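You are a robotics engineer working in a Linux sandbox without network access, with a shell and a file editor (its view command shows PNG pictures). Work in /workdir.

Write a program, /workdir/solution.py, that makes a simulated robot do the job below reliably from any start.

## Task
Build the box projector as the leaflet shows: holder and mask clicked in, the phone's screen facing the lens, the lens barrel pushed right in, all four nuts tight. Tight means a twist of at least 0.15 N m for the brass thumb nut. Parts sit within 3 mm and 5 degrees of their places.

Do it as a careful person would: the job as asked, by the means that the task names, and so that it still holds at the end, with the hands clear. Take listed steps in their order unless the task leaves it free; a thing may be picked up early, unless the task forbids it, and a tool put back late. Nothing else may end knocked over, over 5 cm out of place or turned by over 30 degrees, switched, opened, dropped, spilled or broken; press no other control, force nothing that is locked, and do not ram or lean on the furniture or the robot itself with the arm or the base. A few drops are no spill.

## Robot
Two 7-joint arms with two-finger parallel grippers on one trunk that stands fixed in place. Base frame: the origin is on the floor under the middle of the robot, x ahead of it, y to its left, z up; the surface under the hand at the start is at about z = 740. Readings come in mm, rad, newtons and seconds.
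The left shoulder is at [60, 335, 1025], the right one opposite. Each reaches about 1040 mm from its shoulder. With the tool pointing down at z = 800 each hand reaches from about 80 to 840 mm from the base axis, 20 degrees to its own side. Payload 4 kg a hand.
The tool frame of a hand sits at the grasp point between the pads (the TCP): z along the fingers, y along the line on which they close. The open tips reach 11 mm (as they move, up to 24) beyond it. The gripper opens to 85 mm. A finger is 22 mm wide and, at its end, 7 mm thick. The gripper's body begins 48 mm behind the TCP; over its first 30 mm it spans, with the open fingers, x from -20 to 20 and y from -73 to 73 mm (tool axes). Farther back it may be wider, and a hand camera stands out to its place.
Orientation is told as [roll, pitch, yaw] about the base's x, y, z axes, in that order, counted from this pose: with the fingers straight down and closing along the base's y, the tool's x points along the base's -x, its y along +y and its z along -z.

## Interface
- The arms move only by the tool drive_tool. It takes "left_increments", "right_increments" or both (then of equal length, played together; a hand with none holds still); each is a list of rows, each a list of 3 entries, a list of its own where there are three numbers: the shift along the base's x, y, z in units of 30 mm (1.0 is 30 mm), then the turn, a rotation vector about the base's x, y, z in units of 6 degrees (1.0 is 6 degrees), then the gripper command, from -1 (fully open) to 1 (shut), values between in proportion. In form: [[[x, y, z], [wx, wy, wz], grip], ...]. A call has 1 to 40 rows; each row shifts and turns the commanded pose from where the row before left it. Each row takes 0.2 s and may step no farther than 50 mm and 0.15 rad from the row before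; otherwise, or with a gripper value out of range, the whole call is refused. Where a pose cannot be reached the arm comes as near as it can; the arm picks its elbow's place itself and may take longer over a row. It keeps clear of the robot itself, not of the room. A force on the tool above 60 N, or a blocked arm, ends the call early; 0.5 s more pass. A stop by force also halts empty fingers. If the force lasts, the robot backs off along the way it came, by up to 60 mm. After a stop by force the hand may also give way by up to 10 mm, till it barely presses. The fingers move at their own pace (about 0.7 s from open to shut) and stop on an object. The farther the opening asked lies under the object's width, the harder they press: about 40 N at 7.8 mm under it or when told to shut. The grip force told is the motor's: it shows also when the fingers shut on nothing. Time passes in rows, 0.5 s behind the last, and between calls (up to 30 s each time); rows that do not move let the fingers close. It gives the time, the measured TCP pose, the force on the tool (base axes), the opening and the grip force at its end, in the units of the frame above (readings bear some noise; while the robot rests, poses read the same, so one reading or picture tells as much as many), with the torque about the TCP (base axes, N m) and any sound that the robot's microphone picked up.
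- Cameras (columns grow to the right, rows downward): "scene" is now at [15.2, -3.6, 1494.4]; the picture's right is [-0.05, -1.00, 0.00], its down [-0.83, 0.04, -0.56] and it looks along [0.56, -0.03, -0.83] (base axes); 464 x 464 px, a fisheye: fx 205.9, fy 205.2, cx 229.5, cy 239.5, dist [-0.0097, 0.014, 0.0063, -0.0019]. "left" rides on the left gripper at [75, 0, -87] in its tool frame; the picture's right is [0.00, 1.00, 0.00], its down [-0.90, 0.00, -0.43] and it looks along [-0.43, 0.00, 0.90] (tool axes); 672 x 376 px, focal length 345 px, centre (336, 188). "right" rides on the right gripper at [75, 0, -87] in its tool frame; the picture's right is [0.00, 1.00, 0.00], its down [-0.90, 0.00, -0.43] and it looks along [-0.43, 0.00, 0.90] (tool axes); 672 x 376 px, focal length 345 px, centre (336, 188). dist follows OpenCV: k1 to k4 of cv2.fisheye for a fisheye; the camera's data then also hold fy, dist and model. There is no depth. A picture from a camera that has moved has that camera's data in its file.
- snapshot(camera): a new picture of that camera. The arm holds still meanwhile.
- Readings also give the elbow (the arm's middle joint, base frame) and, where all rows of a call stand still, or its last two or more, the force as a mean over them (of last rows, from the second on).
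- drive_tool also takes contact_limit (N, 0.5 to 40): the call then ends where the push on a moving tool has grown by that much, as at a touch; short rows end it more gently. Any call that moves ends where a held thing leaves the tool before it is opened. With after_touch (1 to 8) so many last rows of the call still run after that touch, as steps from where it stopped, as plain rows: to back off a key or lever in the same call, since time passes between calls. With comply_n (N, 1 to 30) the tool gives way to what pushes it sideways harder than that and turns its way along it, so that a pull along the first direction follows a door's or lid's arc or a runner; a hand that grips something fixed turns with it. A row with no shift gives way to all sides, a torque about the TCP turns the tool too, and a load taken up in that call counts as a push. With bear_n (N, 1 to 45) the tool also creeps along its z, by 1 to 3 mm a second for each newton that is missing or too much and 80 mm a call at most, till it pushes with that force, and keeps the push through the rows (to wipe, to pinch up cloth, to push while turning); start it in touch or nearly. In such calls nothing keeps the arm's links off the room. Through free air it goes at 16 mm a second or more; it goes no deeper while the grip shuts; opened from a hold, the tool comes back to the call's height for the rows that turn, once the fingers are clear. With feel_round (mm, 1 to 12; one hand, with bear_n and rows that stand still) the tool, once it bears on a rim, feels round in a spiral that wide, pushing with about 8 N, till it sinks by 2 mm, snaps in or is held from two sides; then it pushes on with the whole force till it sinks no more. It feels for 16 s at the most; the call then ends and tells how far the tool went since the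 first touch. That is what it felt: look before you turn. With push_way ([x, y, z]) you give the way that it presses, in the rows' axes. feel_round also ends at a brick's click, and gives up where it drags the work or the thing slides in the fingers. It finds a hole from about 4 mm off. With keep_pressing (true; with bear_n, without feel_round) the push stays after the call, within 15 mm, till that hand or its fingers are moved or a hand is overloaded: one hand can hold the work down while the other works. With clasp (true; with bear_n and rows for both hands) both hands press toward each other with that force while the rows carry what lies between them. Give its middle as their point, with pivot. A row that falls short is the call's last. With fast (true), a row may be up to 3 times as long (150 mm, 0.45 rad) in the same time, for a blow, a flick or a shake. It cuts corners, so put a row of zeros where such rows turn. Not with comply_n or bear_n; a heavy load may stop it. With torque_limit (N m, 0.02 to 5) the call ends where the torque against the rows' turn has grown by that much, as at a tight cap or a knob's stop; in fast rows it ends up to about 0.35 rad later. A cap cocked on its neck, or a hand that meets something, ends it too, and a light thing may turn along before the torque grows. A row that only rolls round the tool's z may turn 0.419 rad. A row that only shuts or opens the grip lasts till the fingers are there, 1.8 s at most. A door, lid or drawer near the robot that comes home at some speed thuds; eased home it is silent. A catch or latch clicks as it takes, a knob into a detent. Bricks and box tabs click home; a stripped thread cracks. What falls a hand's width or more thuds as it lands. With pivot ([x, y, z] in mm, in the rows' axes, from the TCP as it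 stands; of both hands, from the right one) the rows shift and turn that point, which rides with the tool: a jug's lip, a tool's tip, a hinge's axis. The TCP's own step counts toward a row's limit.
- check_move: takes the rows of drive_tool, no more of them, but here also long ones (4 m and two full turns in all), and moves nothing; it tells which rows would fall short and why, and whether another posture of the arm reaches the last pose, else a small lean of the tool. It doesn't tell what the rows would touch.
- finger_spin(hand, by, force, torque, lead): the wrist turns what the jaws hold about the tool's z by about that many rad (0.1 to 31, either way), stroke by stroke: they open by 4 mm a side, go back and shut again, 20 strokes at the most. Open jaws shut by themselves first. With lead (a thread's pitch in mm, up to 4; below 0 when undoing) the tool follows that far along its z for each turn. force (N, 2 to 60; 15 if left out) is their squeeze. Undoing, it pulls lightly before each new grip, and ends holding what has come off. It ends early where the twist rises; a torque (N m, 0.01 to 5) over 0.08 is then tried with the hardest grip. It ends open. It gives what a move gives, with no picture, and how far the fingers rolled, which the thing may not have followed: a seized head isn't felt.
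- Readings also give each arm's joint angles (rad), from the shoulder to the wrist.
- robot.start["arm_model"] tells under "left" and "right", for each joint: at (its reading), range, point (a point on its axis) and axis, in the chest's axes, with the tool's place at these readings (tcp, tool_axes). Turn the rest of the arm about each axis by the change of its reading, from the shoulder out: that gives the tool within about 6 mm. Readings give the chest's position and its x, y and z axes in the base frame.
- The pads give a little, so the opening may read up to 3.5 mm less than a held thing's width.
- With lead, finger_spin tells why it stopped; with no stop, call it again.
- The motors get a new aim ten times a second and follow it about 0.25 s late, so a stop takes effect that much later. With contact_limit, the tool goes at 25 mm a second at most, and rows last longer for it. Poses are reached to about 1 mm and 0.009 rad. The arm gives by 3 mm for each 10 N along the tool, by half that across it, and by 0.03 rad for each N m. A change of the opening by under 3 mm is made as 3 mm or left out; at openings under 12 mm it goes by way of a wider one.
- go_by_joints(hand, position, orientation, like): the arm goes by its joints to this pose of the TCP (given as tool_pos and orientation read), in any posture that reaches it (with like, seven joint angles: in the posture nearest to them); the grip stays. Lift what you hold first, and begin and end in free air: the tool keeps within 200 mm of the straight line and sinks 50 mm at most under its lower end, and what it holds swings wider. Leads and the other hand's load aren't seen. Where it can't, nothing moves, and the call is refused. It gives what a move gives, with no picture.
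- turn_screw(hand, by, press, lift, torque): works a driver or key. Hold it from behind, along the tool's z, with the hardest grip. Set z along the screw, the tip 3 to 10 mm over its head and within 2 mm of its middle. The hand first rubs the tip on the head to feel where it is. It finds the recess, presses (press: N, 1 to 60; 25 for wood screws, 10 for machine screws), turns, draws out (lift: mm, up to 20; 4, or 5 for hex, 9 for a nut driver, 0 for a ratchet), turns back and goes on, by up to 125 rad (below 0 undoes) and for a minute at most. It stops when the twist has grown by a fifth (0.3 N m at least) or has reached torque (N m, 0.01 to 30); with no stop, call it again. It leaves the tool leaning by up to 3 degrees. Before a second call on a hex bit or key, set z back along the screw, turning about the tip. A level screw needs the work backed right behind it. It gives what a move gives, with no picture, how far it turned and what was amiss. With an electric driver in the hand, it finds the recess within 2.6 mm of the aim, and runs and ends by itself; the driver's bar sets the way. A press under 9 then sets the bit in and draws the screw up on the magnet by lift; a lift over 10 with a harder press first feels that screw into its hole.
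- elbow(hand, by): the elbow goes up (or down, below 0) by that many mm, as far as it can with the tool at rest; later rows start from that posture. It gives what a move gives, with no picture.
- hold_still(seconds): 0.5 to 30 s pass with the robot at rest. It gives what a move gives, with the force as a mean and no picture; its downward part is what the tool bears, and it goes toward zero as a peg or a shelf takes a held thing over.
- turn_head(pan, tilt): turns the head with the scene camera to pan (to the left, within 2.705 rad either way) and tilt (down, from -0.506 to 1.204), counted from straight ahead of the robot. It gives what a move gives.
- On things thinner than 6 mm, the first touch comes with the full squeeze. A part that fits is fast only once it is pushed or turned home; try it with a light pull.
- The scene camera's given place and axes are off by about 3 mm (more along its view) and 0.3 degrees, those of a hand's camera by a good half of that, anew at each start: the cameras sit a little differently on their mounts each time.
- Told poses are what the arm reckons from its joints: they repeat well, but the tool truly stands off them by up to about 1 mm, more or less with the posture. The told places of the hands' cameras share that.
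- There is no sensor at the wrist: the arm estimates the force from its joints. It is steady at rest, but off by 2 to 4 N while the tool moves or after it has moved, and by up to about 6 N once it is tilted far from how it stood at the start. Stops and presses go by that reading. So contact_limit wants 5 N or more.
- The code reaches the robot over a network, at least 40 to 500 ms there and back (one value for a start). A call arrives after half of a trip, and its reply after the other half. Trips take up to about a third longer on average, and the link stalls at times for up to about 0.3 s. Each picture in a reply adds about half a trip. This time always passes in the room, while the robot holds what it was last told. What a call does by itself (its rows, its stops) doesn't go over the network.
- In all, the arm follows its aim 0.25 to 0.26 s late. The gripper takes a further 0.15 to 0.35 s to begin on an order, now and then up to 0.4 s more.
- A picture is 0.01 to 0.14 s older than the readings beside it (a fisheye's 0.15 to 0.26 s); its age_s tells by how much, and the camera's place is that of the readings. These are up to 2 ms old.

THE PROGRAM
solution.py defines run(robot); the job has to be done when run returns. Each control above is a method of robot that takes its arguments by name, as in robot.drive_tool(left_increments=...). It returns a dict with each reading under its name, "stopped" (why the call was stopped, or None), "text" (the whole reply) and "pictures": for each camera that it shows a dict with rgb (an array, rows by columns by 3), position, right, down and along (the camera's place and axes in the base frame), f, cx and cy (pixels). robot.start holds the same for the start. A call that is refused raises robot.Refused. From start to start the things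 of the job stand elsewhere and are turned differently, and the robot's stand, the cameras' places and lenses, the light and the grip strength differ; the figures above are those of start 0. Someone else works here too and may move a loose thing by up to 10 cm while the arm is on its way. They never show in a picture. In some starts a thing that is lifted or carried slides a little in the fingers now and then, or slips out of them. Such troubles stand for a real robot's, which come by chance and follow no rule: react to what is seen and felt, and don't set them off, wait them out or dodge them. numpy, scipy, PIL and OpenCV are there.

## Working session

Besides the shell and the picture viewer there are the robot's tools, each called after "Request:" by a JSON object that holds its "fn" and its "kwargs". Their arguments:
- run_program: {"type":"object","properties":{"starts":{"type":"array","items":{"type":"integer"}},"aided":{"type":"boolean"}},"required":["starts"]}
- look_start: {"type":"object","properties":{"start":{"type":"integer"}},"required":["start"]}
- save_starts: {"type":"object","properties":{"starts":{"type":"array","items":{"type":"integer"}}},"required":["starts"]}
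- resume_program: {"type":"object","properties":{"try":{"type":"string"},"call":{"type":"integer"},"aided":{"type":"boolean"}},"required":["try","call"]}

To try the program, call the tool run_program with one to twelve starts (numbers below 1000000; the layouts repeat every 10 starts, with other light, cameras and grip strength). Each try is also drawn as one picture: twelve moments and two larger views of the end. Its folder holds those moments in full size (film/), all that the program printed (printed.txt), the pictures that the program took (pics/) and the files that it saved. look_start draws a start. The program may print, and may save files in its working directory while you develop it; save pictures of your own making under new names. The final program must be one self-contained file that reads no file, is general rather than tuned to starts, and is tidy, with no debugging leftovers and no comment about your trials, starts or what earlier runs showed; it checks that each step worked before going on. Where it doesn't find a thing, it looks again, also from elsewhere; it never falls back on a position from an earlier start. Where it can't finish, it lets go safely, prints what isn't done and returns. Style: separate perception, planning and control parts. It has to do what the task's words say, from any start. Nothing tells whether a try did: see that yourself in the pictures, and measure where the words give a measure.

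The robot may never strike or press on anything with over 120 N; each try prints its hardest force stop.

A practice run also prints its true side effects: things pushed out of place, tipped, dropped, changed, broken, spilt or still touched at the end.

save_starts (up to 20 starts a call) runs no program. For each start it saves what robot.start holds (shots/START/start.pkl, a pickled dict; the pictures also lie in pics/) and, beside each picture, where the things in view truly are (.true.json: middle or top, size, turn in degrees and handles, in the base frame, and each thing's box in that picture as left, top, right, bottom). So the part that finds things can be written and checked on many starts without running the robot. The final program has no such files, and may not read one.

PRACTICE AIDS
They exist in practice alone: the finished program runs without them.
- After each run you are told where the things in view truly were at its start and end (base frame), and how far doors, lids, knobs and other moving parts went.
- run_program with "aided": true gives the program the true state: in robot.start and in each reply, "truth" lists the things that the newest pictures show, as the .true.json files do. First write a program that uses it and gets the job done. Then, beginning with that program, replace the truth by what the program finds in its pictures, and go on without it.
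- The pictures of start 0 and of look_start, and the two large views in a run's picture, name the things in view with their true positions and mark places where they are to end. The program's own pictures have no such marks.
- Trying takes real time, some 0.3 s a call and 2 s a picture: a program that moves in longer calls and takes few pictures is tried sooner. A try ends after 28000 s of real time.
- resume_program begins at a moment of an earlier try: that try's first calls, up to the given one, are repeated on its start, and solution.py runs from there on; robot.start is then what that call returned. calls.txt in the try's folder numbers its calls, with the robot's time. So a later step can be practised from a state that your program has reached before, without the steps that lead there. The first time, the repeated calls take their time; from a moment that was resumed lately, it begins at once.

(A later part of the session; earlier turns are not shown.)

View /workdir/pics/all_left.png

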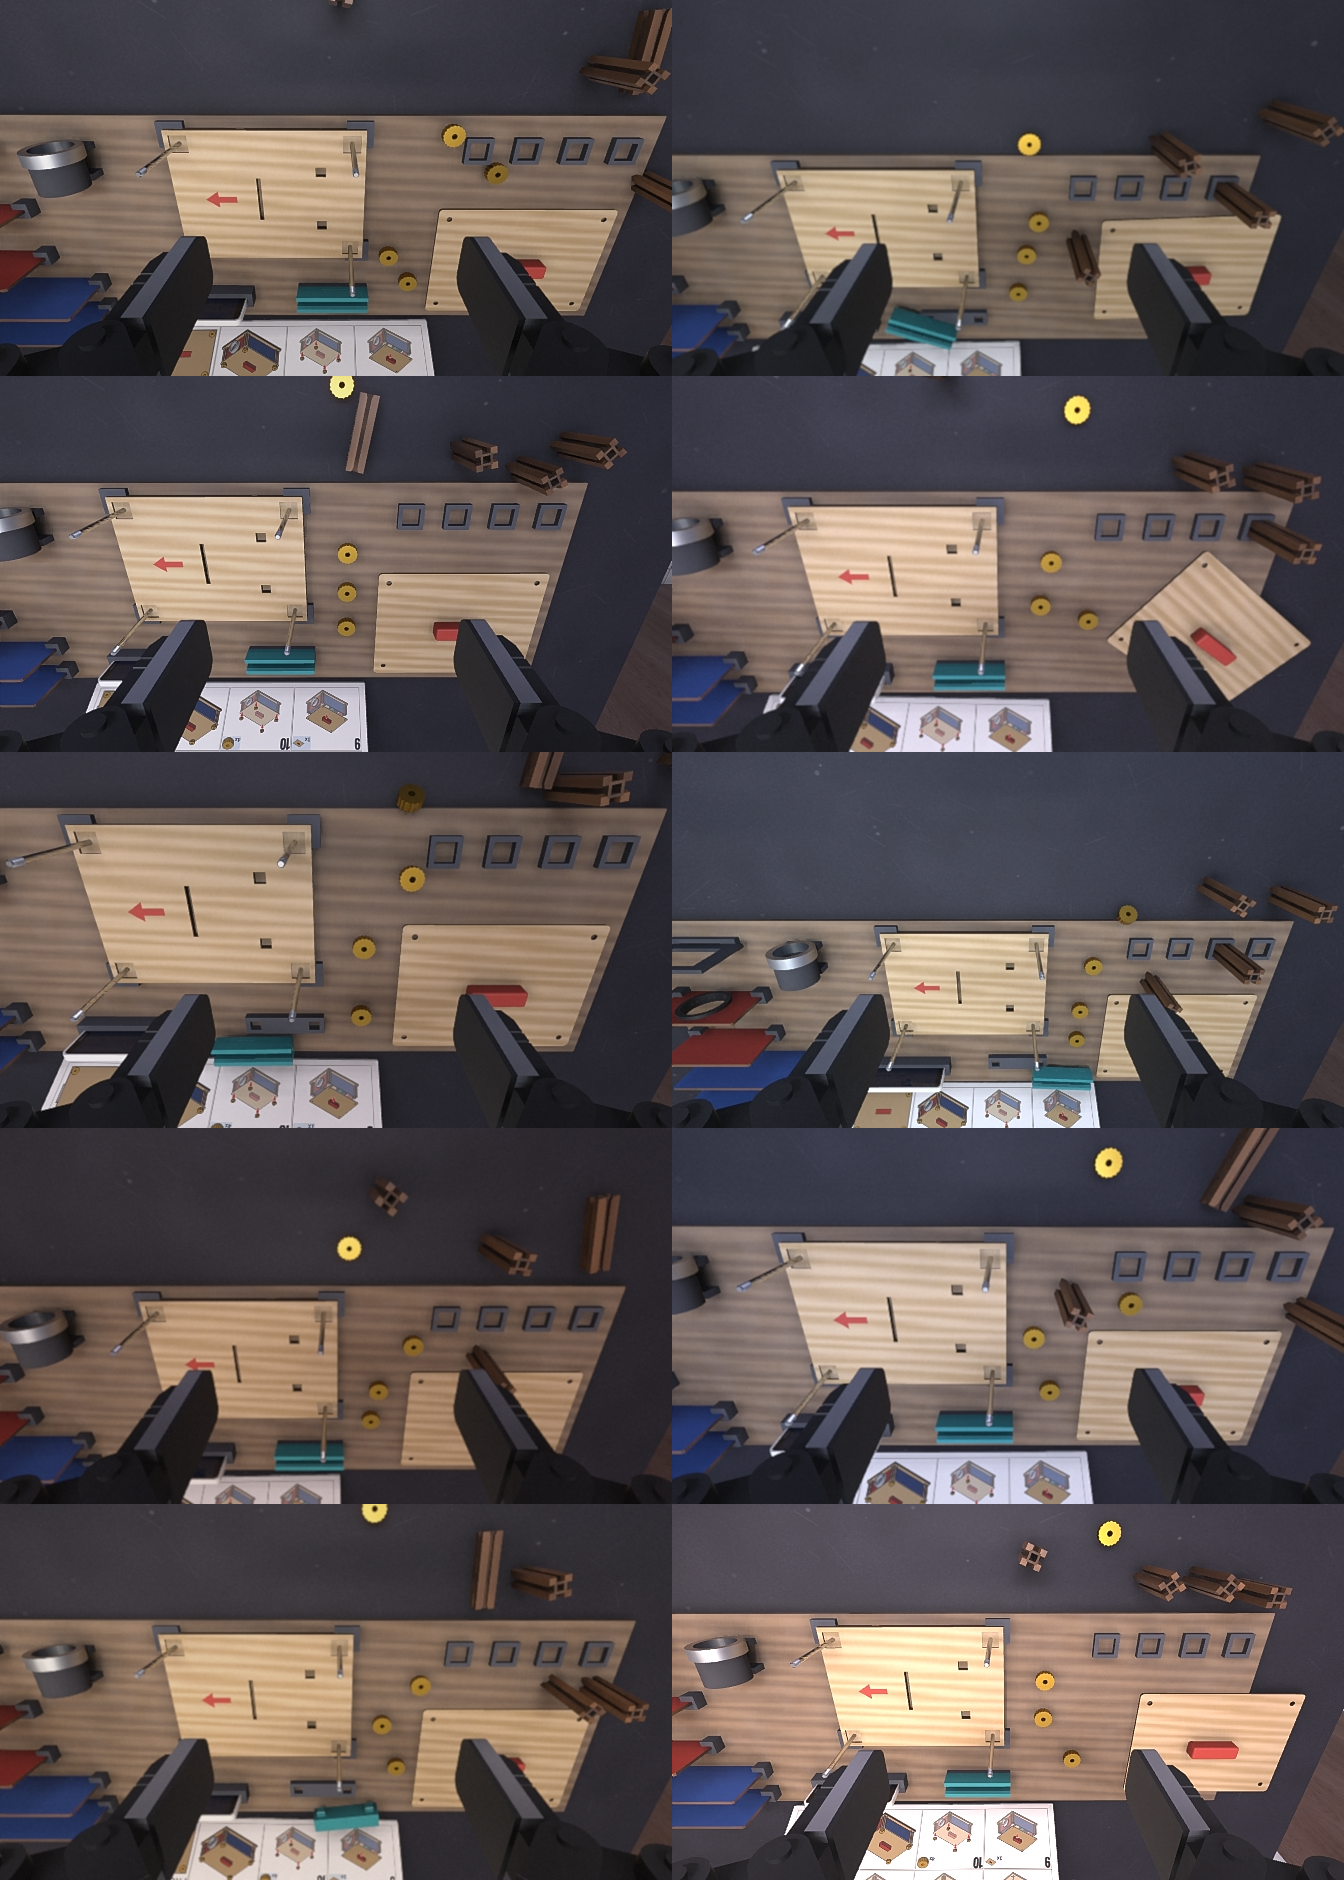

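View /workdir/pics/all_scene.png

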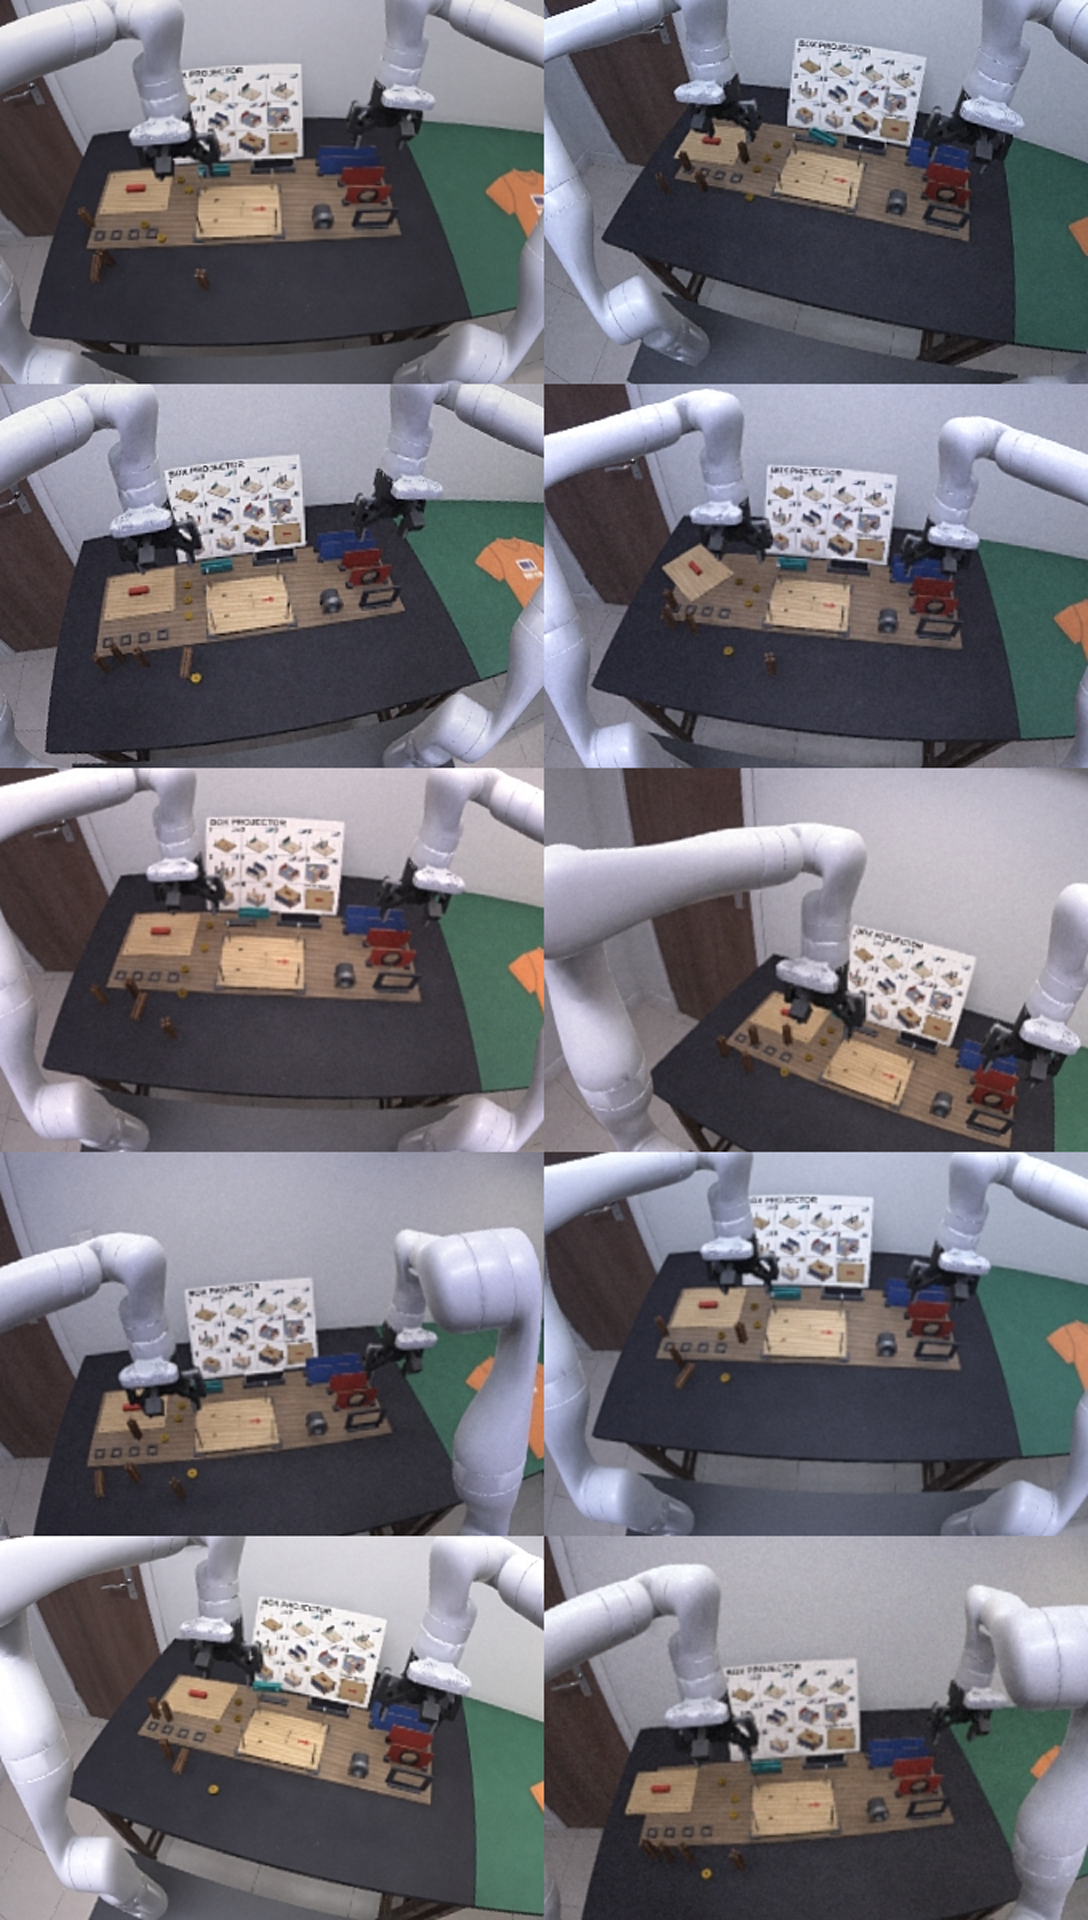

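```bash
mkdir -p /workdir/dev && cd /workdir/dev && cat > lib0.py <<'EOF'
import math, time, pickle
import numpy as np, cv2
from scipy.spatial.transform import Rotation as Rot
R0 = np.diag([-1.0, 1.0, -1.0])
def rot_of(o): return Rot.from_euler('xyz', o).as_matrix() @ R0
def rpy(r=0,p=0,y=0): return rot_of(np.radians([r,p,y]))
def grip_of(w): return float(np.clip(1-2*w/85.0,-1,1))
class Arm:
    def __init__(s, robot, side, shared):
        s.robot=robot; s.side=side; s.sh=shared; s.grip=-1.0
    @property
    def pos(s): return np.array(s.sh['r'][s.side+'_tool_pos'],float)
    @property
    def R(s): return rot_of(s.sh['r'][s.side+'_orientation'])
    def get(s,k): return s.sh['r'][s.side+'_'+k]
    def rows(s,p=None,R=None,step=40,turn=0.13):
        p=s.pos if p is None else np.array(p,float); R=s.R if R is None else R
        d=p-s.pos; w=Rot.from_matrix(R@s.R.T).as_rotvec()
        n=max(1,int(math.ceil(max(np.linalg.norm(d)/step,np.linalg.norm(w)/turn))))
        return [[list(map(float,d/n/30)),list(map(float,np.degrees(w)/n/6)),s.grip] for _ in range(n)]
    def drive(s,rows,**k):
        while rows:
            r=s.robot.drive_tool(**{s.side+'_increments':rows[:40]},**k); s.sh['r']=r; rows=rows[40:]
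            if r['stopped']: print('STOP',r['stopped']); break
        return r
    def go(s,p=None,R=None,step=40,turn=0.13,**k):
        return s.drive(s.rows(p,R,step,turn),**k)
    def jaws(s,w,n=1):
        s.grip=grip_of(w)
        return s.drive([[[0,0,0],[0,0,0],s.grip]]*n)
    def snap(s):
        r=s.robot.snapshot(camera=s.side); return r['pictures'][s.side]
    def look(s,target,dist,R):
        cam=np.array(target,float)-dist*(R@np.array([-0.43,0,0.903]))
        s.go(cam-R@np.array([75,0,-87.]),R)
        return s.snap()
    def st(s,tag=''):
        print(tag,s.side,'t',s.sh['r']['clock'],'p',s.pos,'o',s.get('orientation'),'F',s.get('contact_force'),'T',s.get('ft_torque'),'open',s.get('opening'),s.get('grasp_force'))
def arms(robot):
    sh={'r':robot.start}
    return Arm(robot,'left',sh),Arm(robot,'right',sh)
EOF
cat > e1.py <<'EOF'
def run(robot):
    L,Rr=arms(robot)
    print([t['name'] for t in robot.start.get('truth',[])] if isinstance(robot.start.get('truth'),list) else robot.start.get('truth'))
    r=Rr.go([400,-400,1050]); print(r['text']); print(r.keys()); print(r['pictures'].keys())
    for y,z in [(170,950),(30,950),(-30,950),(170,850),(30,850),(-30,850)]:
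        p=L.look([830,y,z],230,rpy(0,-45,0)); L.st()
    p=L.look([830,60,880],380,rpy(0,-45,0)); L.st()
    print(p.keys())
EOF
cat lib0.py e1.py > ../solution.py
```

```text
(no output)
```

Request:
{"fn": "run_program", "kwargs": {"starts": [0], "aided": true}}

```text
start 0: the program ran to its end; ended at 20 s after 15 calls; force stops 0; side effects: none; picture: runs/003_start0/film.png
truly, at the start (base frame, mm): white phone middle [715.0, -50.0, 778.0], turned 180.0 degrees; grooved corner post middle [394.0, 454.0, 750.0], turned -84.0 degrees; grooved corner post middle [410.0, 411.0, 780.0], turned 63.0 degrees; grooved corner post middle [539.0, 504.0, 789.0], turned 108.0 degrees; grooved corner post middle [342.0, 140.0, 780.0], turned 80.0 degrees; long blue panel middle [736.0, -280.0, 787.0], turned -90.0 degrees; long blue panel middle [692.0, -280.0, 787.0], turned -90.0 degrees; plain red panel middle [646.0, -310.0, 787.0], turned -90.0 degrees; red lens panel middle [575.0, -310.0, 787.0], turned -90.0 degrees; lens barrel middle [511.0, -170.0, 782.0], turned -90.0 degrees; projector lid middle [662.0, 377.0, 761.0], turned -90.0 degrees; teal phone holder middle [710.0, 130.0, 765.0], turned 0.0 degrees; black light mask middle [492.0, -310.0, 790.0], turned 0.0 degrees; brass thumb nut middle [480.0, 266.0, 756.0], turned -54.0 degrees; brass thumb nut middle [526.0, 323.0, 756.0], turned 13.0 degrees; brass thumb nut middle [645.0, 204.0, 756.0], turned -167.0 degrees
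truly, at the end (base frame, mm): white phone middle [715.0, -50.0, 778.0], turned 180.0 degrees; grooved corner post middle [394.0, 454.0, 750.0], turned -84.0 degrees; grooved corner post middle [410.0, 411.0, 780.0], turned 63.0 degrees; grooved corner post middle [539.0, 504.0, 789.0], turned 108.0 degrees; grooved corner post middle [342.0, 140.0, 780.0], turned 80.0 degrees; long blue panel middle [736.0, -280.0, 787.0], turned -90.0 degrees; long blue panel middle [692.0, -280.0, 787.0], turned -90.0 degrees; plain red panel middle [646.0, -310.0, 787.0], turned -90.0 degrees; red lens panel middle [575.0, -310.0, 787.0], turned -90.0 degrees; lens barrel middle [511.0, -170.0, 782.0], turned -90.0 degrees; projector lid middle [662.0, 377.0, 761.0], turned -90.0 degrees; teal phone holder middle [710.0, 130.0, 765.0], turned 0.0 degrees; black light mask middle [492.0, -310.0, 790.0], turned 0.0 degrees; brass thumb nut middle [688.0, 233.0, 756.0], turned 107.0 degrees; projector base middle [560.0, 55.0, 798.0], turned -90.0 degrees; projector parts board middle [610.0, 55.0, 754.0], turned -90.0 degrees
['white phone', 'grooved corner post', 'grooved corner post', 'grooved corner post', 'grooved corner post', 'long blue panel', 'long blue panel', 'plain red panel', 'red lens panel', 'lens barrel', 'projector lid', 'teal phone holder', 'black light mask', 'brass thumb nut', 'brass thumb nut', 'brass thumb nut']
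clock: 1.8
left_tool_pos: [439.4, 135.3, 1047.5]
left_orientation: [0.0, 0.0, 0.0]
left_contact_force: [0.3, -0.3, -0.2]
left_ft_torque: [0.03, -0.02, 0.01]
left_opening: 85.1
left_grasp_force: 0.1
left_joint angles: [0.093, 0.339, -0.534, 1.494, 0.175, 1.356, 2.505]
left_elbow: [196.9, 324.0, 1423.0]
right_tool_pos: [399.7, -400.0, 1050.0]
right_orientation: [0.001, -0.005, 0.002]
right_contact_force: [0.0, 0.3, -1.8]
right_ft_torque: [-0.07, 0.26, 0.1]
right_opening: 85.1
right_grasp_force: 0.0
right_joint angles: [-1.258, 0.456, -1.508, 1.714, 0.461, 1.408, 2.824]
right_elbow: [104.2, -504.0, 1405.0]
right joints allow a turn about the tool's z of: [6.283, -0.873]
chest position: [0.1, -0.1, 1024.7]
chest axes: [[1.0, 0.0, 0.0], [0.0, 1.0, 0.0], [0.0, 0.0, 1.0]]
head pan, tilt: [-0.051, 0.974]
dict_keys(['stopped', 'text', 'clock', 'left_tool_pos', 'left_orientation', 'left_contact_force', 'left_ft_torque', 'left_opening', 'left_grasp_force', 'left_joint angles', 'left_elbow', 'right_tool_pos', 'right_orientation', 'right_contact_force', 'right_ft_torque', 'right_opening', 'right_grasp_force', 'right_joint angles', 'right_elbow', "right joints allow a turn about the tool's z of", 'chest position', 'chest axes', 'head pan, tilt', 'truth', 'pictures'])
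dict_keys([])
 left t 4.4 p [ 727.9  170.2 1018.4] o [0.005, -0.784, 0.0] F [-1.4, 0.1, 1.4] T [-0.01, -0.05, 0.13] open 85.1 0.0
 left t 6.5 p [ 727.9   29.7 1018.1] o [0.003, -0.784, 0.0] F [0.6, -1.4, -0.3] T [0.12, -0.09, 0.26] open 85.1 0.1
 left t 8.4 p [ 728.1  -30.5 1018.7] o [0.0, -0.786, -0.007] F [-0.1, 0.8, 1.3] T [-0.19, 0.01, 0.04] open 85.1 0.2
 left t 11.7 p [726.6 169.3 919.3] o [-0.009, -0.789, 0.004] F [-0.7, 0.2, 0.2] T [0.01, -0.13, 0.12] open 85.1 0.0
 left t 14.6 p [728.8  32.4 918.6] o [0.0, -0.787, 0.005] F [-1.9, -2.0, 0.6] T [0.11, -0.2, 0.33] open 85.1 0.1
 left t 16.5 p [726.9 -31.2 917.8] o [-0.002, -0.785, 0.003] F [-1.4, 0.1, 1.4] T [0.03, -0.08, 0.09] open 85.1 0.1
 left t 18.9 p [586.   61.3 999.1] o [0.005, -0.784, -0.007] F [0.2, -1.0, 1.5] T [0.14, 0.04, 0.24] open 85.1 0.0
dict_keys(['position', 'right', 'down', 'along', 'f', 'cx', 'cy', 'age_s', 'rgb'])
```

```bash
cd /workdir; ls runs/003_start0 runs/003_start0/pics; cat runs/003_start0/calls.txt | cut -c1-200; cat runs/003_start0/pics/*.true.json | head -c 1500; python3 -c "
import cv2,glob,numpy as np
fs=sorted(glob.glob('runs/003_start0/pics/*left.png'))
print(fs)
ims=[cv2.imread(f)[::-1,::-1] for f in fs[-7:-1]]
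cv2.imwrite('pics/a.png',np.vstack([np.hstack([ims[0],ims[2]]),np.hstack([ims[3],ims[5]])]))
"
```

```text
runs/003_start0:
calls.txt
film
film.png
pics
printed.txt
solution.py

runs/003_start0/pics:
000_left.json
000_left.png
000_right.json
000_right.png
000_scene.json
000_scene.png
003_left.json
003_left.png
006_left.json
006_left.png
008_left.json
008_left.png
011_left.json
011_left.png
013_left.json
013_left.png
015_left.json
015_left.png
018_left.json
018_left.png
1 1.8 s drive_tool
2 4.4 s drive_tool
3 4.7 s snapshot
4 6.5 s drive_tool
5 7.0 s snapshot
6 8.4 s drive_tool
7 8.7 s snapshot
8 11.7 s drive_tool
9 12.0 s snapshot
10 14.6 s drive_tool
11 14.9 s snapshot
12 16.5 s drive_tool
13 16.8 s snapshot
14 18.9 s drive_tool
15 19.2 s snapshot
['runs/003_start0/pics/000_left.png', 'runs/003_start0/pics/003_left.png', 'runs/003_start0/pics/006_left.png', 'runs/003_start0/pics/008_left.png', 'runs/003_start0/pics/011_left.png', 'runs/003_start0/pics/013_left.png', 'runs/003_start0/pics/015_left.png', 'runs/003_start0/pics/018_left.png']cat: 'runs/003_start0/pics/*.true.json': No such file or directory
```

View /workdir/pics/a.png

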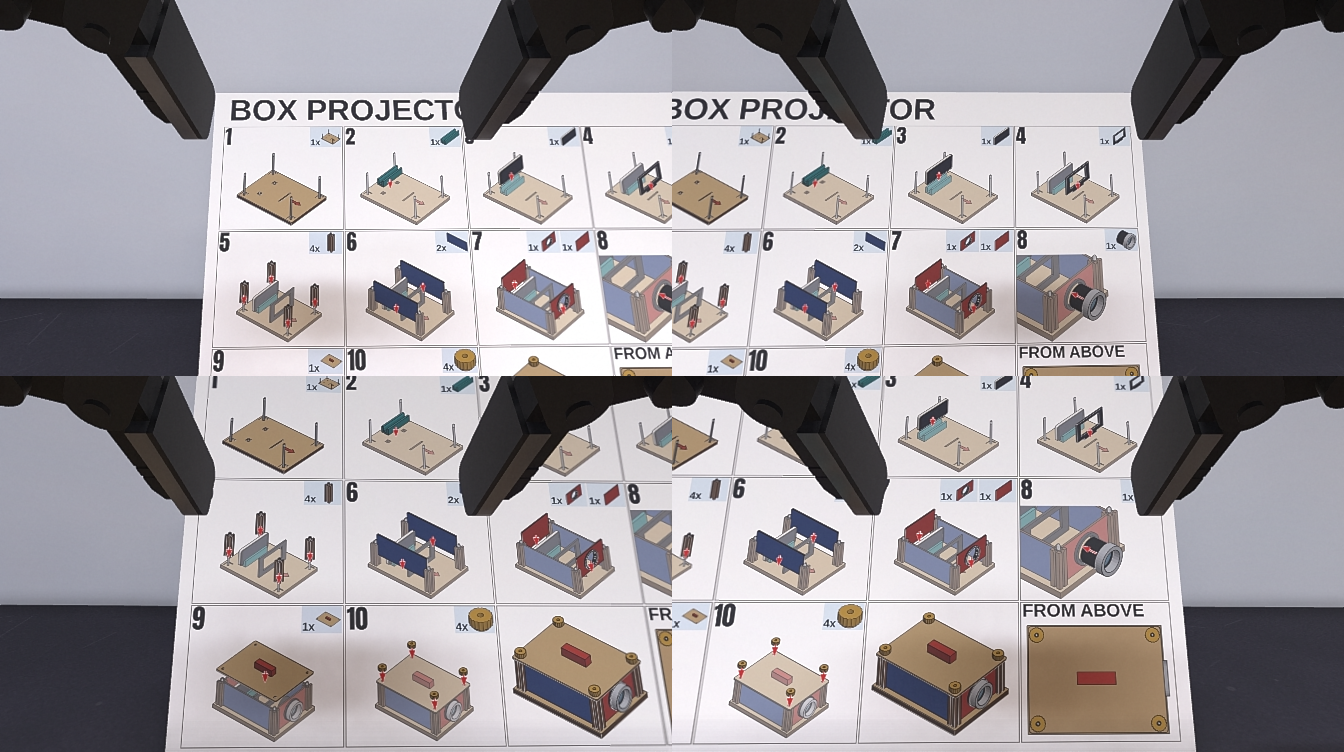

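```bash
cd /workdir/dev && cat > e2.py <<'EOF'
def run(robot):
    L,Rr=arms(robot)
    truths={}
    def shot(A,name,t,d,R):
        p=A.look(t,d,R); A.st(name)
        pickle.dump(p,open(name+'.pkl','wb'))
    def up(A): A.go([A.pos[0],A.pos[1],980])
    Rr.go([400,-400,1050])
    shot(L,'base_top',[560,55,760],330,rpy(0,25.5,0))
    shot(L,'base_holes',[560,105,760],215,rpy(0,10,0))
    shot(L,'base_front',[560,55,780],300,rpy(0,-25,0))
    shot(L,'holder_top',[710,130,765],230,rpy(0,20,0))
    shot(L,'holder_front',[710,130,765],215,rpy(0,-20,0))
    up(L)
    shot(L,'holder_side',[710,130,765],200,rpy(0,0,-90)@Rot.from_euler('y',20,degrees=True).as_matrix())
    up(L)
    shot(L,'phone_front',[715,-50,780],230,rpy(0,-20,0))
    shot(L,'phone_top',[715,-50,780],250,rpy(0,20,0))
    up(L)
    shot(L,'lid_top',[662,377,760],270,rpy(0,25.5,0))
    shot(L,'lid_front',[662,377,760],270,rpy(0,-20,0))
    shot(L,'nut_top',[480,266,760],160,rpy(0,20,0))
    shot(L,'nut_front',[480,266,760],160,rpy(0,-20,0))
    up(L)
    shot(L,'post_top',[410,411,820],150,rpy(0,25.5,0))
    shot(L,'post_front',[405,430,780],200,rpy(0,-15,0))
    up(L)
    L.go([400,400,1050],rpy())
    shot(Rr,'panels_top',[610,-300,820],300,rpy(0,25.5,0))
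    shot(Rr,'mask_front',[492,-310,790],200,rpy(0,-35,0))
    up(Rr)
    shot(Rr,'lenspanel_front',[575,-310,790],230,rpy(0,-10,0))
    shot(Rr,'lenspanel_top',[575,-310,820],170,rpy(0,25.5,0))
    shot(Rr,'blue_top',[700,-290,820],200,rpy(0,25.5,0))
    up(Rr)
    shot(Rr,'barrel_top',[511,-170,790],180,rpy(0,25.5,0))
    shot(Rr,'barrel_front',[511,-170,782],180,rpy(0,-35,0))
    up(Rr)
    shot(Rr,'barrel_side',[511,-170,782],220,rpy(0,-10,90))
    up(Rr)
    shot(Rr,'panels_side',[600,-310,782],280,rpy(0,-20,90))
    up(Rr)
    print(Rr.sh['r']['truth'])
EOF
cat lib0.py e2.py > ../solution.py
```

```text
(no output)
```

Request:
{"fn": "run_program", "kwargs": {"starts": [0], "aided": true}}

```text
start 0: the program ran to its end; ended at 90 s after 58 calls; force stops 0; side effects: none; picture: runs/004_start0/film.png
truly, at the start (base frame, mm): white phone middle [715.0, -50.0, 778.0], turned 180.0 degrees; grooved corner post middle [394.0, 454.0, 750.0], turned -84.0 degrees; grooved corner post middle [410.0, 411.0, 780.0], turned 63.0 degrees; grooved corner post middle [539.0, 504.0, 789.0], turned 108.0 degrees; grooved corner post middle [342.0, 140.0, 780.0], turned 80.0 degrees; long blue panel middle [736.0, -280.0, 787.0], turned -90.0 degrees; long blue panel middle [692.0, -280.0, 787.0], turned -90.0 degrees; plain red panel middle [646.0, -310.0, 787.0], turned -90.0 degrees; red lens panel middle [575.0, -310.0, 787.0], turned -90.0 degrees; lens barrel middle [511.0, -170.0, 782.0], turned -90.0 degrees; projector lid middle [662.0, 377.0, 761.0], turned -90.0 degrees; teal phone holder middle [710.0, 130.0, 765.0], turned 0.0 degrees; black light mask middle [492.0, -310.0, 790.0], turned 0.0 degrees; brass thumb nut middle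 [480.0, 266.0, 756.0], turned -54.0 degrees; brass thumb nut middle [526.0, 323.0, 756.0], turned 13.0 degrees; brass thumb nut middle [645.0, 204.0, 756.0], turned -167.0 degrees
truly, at the end (base frame, mm): white phone middle [715.0, -50.0, 778.0], turned 180.0 degrees; grooved corner post middle [394.0, 454.0, 750.0], turned -84.0 degrees; grooved corner post middle [410.0, 411.0, 780.0], turned 63.0 degrees; grooved corner post middle [539.0, 504.0, 789.0], turned 108.0 degrees; grooved corner post middle [342.0, 140.0, 780.0], turned 80.0 degrees; long blue panel middle [736.0, -280.0, 787.0], turned -90.0 degrees; long blue panel middle [692.0, -280.0, 787.0], turned -90.0 degrees; plain red panel middle [646.0, -310.0, 787.0], turned -90.0 degrees; red lens panel middle [575.0, -310.0, 787.0], turned -90.0 degrees; lens barrel middle [511.0, -170.0, 782.0], turned -90.0 degrees; projector lid middle [662.0, 377.0, 761.0], turned -90.0 degrees; teal phone holder middle [710.0, 130.0, 765.0], turned 0.0 degrees; black light mask middle [492.0, -310.0, 790.0], turned 0.0 degrees; brass thumb nut middle [480.0, 266.0, 756.0], turned -54.0 degrees; brass thumb nut middle [526.0, 323.0, 756.0], turned 13.0 degrees; brass thumb nut middle [645.0, 204.0, 756.0], turned -167.0 degrees
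T [0.18, 0.25, 0.23] open 85.1 0.1
panels_side right t 88.0 p [ 502.3 -202.8  980.3] o [-0.05, -0.234, 1.321] F [0.3, -0.6, 0.1] T [-0.04, 0.19, 0.07] open 85.1 0.0
[{'name': 'white phone', 'centre': [715.0, -50.0, 778.0], 'size': [58.0, 124.0, 8.0], 'yaw': 180.0, 'tilt': 90, 'foot_top_z': [749.0, 807.0]}, {'name': 'grooved corner post', 'centre': [394.0, 454.0, 750.0], 'size': [20.0, 20.0, 80.0], 'yaw': -84.0, 'tilt': 90, 'foot_top_z': [740.0, 760.0]}, {'name': 'grooved corner post', 'centre': [410.0, 411.0, 780.0], 'size': [20.0, 20.0, 80.0], 'yaw': 63.0, 'tilt': 0, 'foot_top_z': [740.0, 820.0]}, {'name': 'grooved corner post', 'centre': [539.0, 504.0, 789.0], 'size': [20.0, 20.0, 80.0], 'yaw': 108.0, 'tilt': 0, 'foot_top_z': [749.0, 829.0]}, {'name': 'grooved corner post', 'centre': [342.0, 140.0, 780.0], 'size': [20.0, 20.0, 80.0], 'yaw': 80.0, 'tilt': 0, 'foot_top_z': [740.0, 820.0]}, {'name': 'long blue panel', 'centre': [736.0, -280.0, 787.0], 'size': [184.0, 4.0, 76.0], 'yaw': -90.0, 'tilt': 0, 'foot_top_z': [749.0, 825.0]}, {'name': 'long blue panel', 'centre': [692.0, -280.0, 787.0], 'size': [184.0, 4.0, 76.0], 'yaw': -90.0, 'tilt': 0, 'foot_top_z': [749.0, 825.0]}, {'name': 'plain red panel', 'centre': [646.0, -310.0, 787.0], 'size': [128.0, 4.0, 76.0], 'yaw': -90.0, 'tilt': 0, 'foot_top_z': [749.0, 825.0]}, {'name': 'red lens panel', 'centre': [575.0, -310.0, 787.0], 'size': [128.0, 14.0, 76.0], 'yaw': -90.0, 'tilt': 0, 'foot_top_z': [749.0, 825.0]}, {'name': 'lens barrel', 'centre': [511.0, -170.0, 782.0], 'size': [57.0, 57.0, 48.0], 'yaw': -90.0, 'tilt': 90, 'foot_top_z': [753.0, 810.0]}, {'name': 'projector lid', 'centre': [662.0, 377.0, 761.0], 'size': [224.0, 168.0, 24.0], 'yaw': -90.0, 'tilt': 0, 'foot_top_z': [749.0, 773.0]}, {'name': 'teal phone holder',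 'centre': [710.0, 130.0, 765.0], 'size': [26.0, 96.0, 31.0], 'yaw': 0.0, 'tilt': 0, 'foot_top_z': [750.0, 781.0]}, {'name': 'black light mask', 'centre': [492.0, -310.0, 790.0], 'size': [5.0, 120.0, 80.0], 'yaw': 0.0, 'tilt': 0, 'foot_top_z': [750.0, 830.0]}, {'name': 'brass thumb nut', 'centre': [480.0, 266.0, 756.0], 'size': [25.0, 25.0, 14.0], 'yaw': -54.0, 'tilt': 0, 'foot_top_z': [749.0, 763.0]}, {'name': 'brass thumb nut', 'centre': [526.0, 323.0, 756.0], 'size': [25.0, 25.0, 14.0], 'yaw': 13.0, 'tilt': 0, 'foot_top_z': [749.0, 763.0]}, {'name': 'brass thumb nut', 'centre': [645.0, 204.0, 756.0], 'size': [25.0, 25.0, 14.0], 'yaw': -167.0, 'tilt': 0, 'foot_top_z': [749.0, 763.0]}]
```

```bash
cd /workdir; ls runs/004_start0 | tr '\n' ' '; cut -c1-130 runs/004_start0/printed.txt | head -24; cat > dev/v.py <<'EOF'
import pickle,cv2,numpy as np,glob
def load(run,name): return pickle.load(open(glob.glob(f'/workdir/runs/{run}*/**/{name}.pkl',recursive=True)[0],'rb'))
def bgr(p): return np.ascontiguousarray(p['rgb'][...,::-1])
def sheet(ims,out,cols=2):
    h=max(i.shape[0] for i in ims); w=max(i.shape[1] for i in ims)
    ims=[cv2.copyMakeBorder(i,0,h-i.shape[0],0,w-i.shape[1],0) for i in ims]
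    while len(ims)%cols: ims.append(ims[0]*0)
    cv2.imwrite('/workdir/pics/'+out,np.vstack([np.hstack(ims[i:i+cols]) for i in range(0,len(ims),cols)]))
def proj(p,P):
    d=np.asarray(P,float)-np.array(p['position']); z=d@np.array(p['along'])
    return np.stack([p['cx']+p['f']*(d@np.array(p['right']))/z,p['cy']+p['f']*(d@np.array(p['down']))/z],-1)
def rect(p,o,u,v,w,h,s=5,grid=10):
    """plane view centred on o, u right, v up; w,h mm"""
    a=(np.arange(int(w*s))+.5)/s-w/2; b=h/2-(np.arange(int(h*s))+.5)/s
    P=np.array(o,float)+a[None,:,None]*np.array(u,float)+b[:,None,None]*np.array(v,float)
    uv=proj(p,P).astype(np.float32)-0.5
    im=cv2.remap(bgr(p),uv[...,0],uv[...,1],cv2.INTER_CUBIC)
    if grid:
        for k in range(-int(w/2/grid),int(w/2/grid)+1):
            for l in range(-int(h/2/grid),int(h/2/grid)+1):
                cv2.circle(im,(int((k*grid+w/2)*s),int((h/2-l*grid)*s)),2 if (k==0 and l==0) else 1,(0,255,0) if k*l else (0,0,255),-1)
    return im
EOF
cd dev; python3 -c "
from v import *
sheet([bgr(load('004',n))[::-1,::-1] for n in ['base_top','base_holes','base_front','holder_top','holder_front','holder_side','phone_front','phone_top']],'a.png')
sheet([bgr(load('004',n))[::-1,::-1] for n in ['lid_top','lid_front','nut_top','nut_front','post_top','post_front']],'b.png')
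sheet([bgr(load('004',n))[::-1,::-1] for n in ['panels_top','mask_front','lenspanel_front','lenspanel_top','blue_top','barrel_top','barrel_front','barrel_side','panels_side']],'c.png')
"
```

```text
barrel_front.pkl barrel_side.pkl barrel_top.pkl base_front.pkl base_holes.pkl base_top.pkl blue_top.pkl calls.txt film film.png holder_front.pkl holder_side.pkl holder_top.pkl lenspanel_front.pkl lenspanel_top.pkl lid_front.pkl lid_top.pkl mask_front.pkl nut_front.pkl nut_top.pkl panels_side.pkl panels_top.pkl phone_front.pkl phone_top.pkl pics post_front.pkl post_top.pkl printed.txt solution.py base_top left t 4.5 p [569.  66. 987.] o [-0.002, 0.379, 0.0] F [-1.5, -0.9, 0.8] T [0.16, -0.51, 0.19] open 85.1 0.0
base_holes left t 6.8 p [561.3 105.1 869.3] o [0.0, 0.174, -0.002] F [0.3, 0.0, 0.5] T [0.06, -0.09, 0.03] open 85.1 0.1
base_front left t 9.3 p [433.4  55.5 923.8] o [-0.004, -0.436, 0.003] F [-0.1, 0.0, 0.9] T [0.06, 0.01, 0.15] open 85.1 0.2
holder_top left t 13.2 p [676.2 116.1 891.8] o [0.0, 0.211, -0.002] F [-1.2, 0.7, 1.2] T [-0.07, -0.37, 0.14] open 85.1 0.0
holder_front left t 16.3 p [657.6 131.1 860.1] o [-0.002, -0.347, 0.004] F [-0.9, -1.3, 1.5] T [0.21, -0.24, 0.23] open 85.1 0.1
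holder_side left t 21.6 p [683.  119.3 917.9] o [0.145, -0.004, -0.786] F [-1.5, 0.4, 0.9] T [-0.09, -0.33, 0.09] open 85.1 0.0
phone_front left t 25.3 p [651.7 -49.3 885.3] o [0.005, -0.346, 0.0] F [-0.8, 0.4, 0.0] T [-0.1, -0.27, 0.09] open 85.1 0.0
phone_top left t 28.0 p [683.4 -48.5 899.9] o [-0.007, -0.066, 0.002] F [-2.2, -2.1, 1.7] T [0.31, -0.48, 0.16] open 85.1 0.1
lid_top left t 33.3 p [688.3 203.1 917.7] o [-0.007, 0.227, -0.004] F [-0.3, 0.4, 0.3] T [0.04, -0.3, 0.05] open 85.1 0.0
lid_front left t 36.9 p [569.1 376.7 893.2] o [-0.002, -0.356, 0.002] F [-1.0, -0.5, 1.6] T [0.07, -0.12, 0.12] open 85.1 0.1
nut_top left t 39.5 p [505.9 266.6 811.8] o [0.005, 0.356, -0.002] F [0.0, 0.9, 1.3] T [-0.03, -0.22, 0.17] open 85.1 0.0
nut_front left t 42.1 p [466.6 266.1 816.4] o [-0.003, -0.356, 0.002] F [1.5, -0.3, 0.4] T [-0.03, 0.14, 0.14] open 85.1 0.0
post_top left t 46.7 p [439.6 410.2 858.4] o [-0.005, 0.447, -0.003] F [-1.1, -1.7, -0.3] T [0.24, -0.25, 0.0] open 85.1 0.1
post_front left t 49.4 p [370.  430.5 868.3] o [0.002, -0.265, 0.007] F [0.2, -1.3, 0.6] T [0.17, -0.09, 0.22] open 85.1 0.0
panels_top right t 56.0 p [ 600.2 -316.9 1016.4] o [-0.002, 0.37, -0.001] F [-0.1, 0.0, -1.3] T [-0.13, 0.24, 0.01] open 85.1 0.0
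mask_front right t 61.1 p [ 440.5 -310.8  871.1] o [0.005, -0.543, -0.004] F [0.4, -0.2, -0.5] T [0.04, 0.04, 0.22] open 85.1 0.0
lenspanel_front right t 65.3 p [ 530.9 -309.9  903.8] o [0.005, -0.168, 0.002] F [1.7, 1.2, -0.1] T [-0.23, 0.28, 0.08] open 85.1 
lenspanel_top right t 67.8 p [ 605.6 -309.5  880. ] o [0.003, 0.435, 0.003] F [3.1, -0.5, -0.1] T [-0.03, 0.55, 0.04] open 85.1 0.
blue_top right t 69.8 p [ 642.1 -303.8  887.7] o [-0.007, 0.442, 0.0] F [1.3, 2.0, -0.6] T [-0.38, 0.25, 0.21] open 85.1 0.0
barrel_top right t 73.2 p [ 541.6 -169.9  859.1] o [0.001, 0.443, 0.005] F [2.2, -0.9, -1.9] T [0.08, 0.44, -0.04] open 85.1 0.1
barrel_front right t 77.0 p [ 465.7 -169.7  842.5] o [0.005, -0.609, -0.003] F [0.4, -0.8, 0.1] T [0.05, 0.1, 0.31] open 85.1 0.1
barrel_side right t 85.1 p [ 503.4 -202.3  904. ] o [-0.05, -0.234, 1.323] F [0.9, -1.4, -1.1] T [0.18, 0.25, 0.23] open 85.1 0.1
panels_side right t 88.0 p [ 502.3 -202.8  980.3] o [-0.05, -0.234, 1.321] F [0.3, -0.6, 0.1] T [-0.04, 0.19, 0.07] open 85.1 0.0
[{'name': 'white phone', 'centre': [715.0, -50.0, 778.0], 'size': [58.0, 124.0, 8.0], 'yaw': 180.0, 'tilt': 90, 'foot_top_z': [749
```

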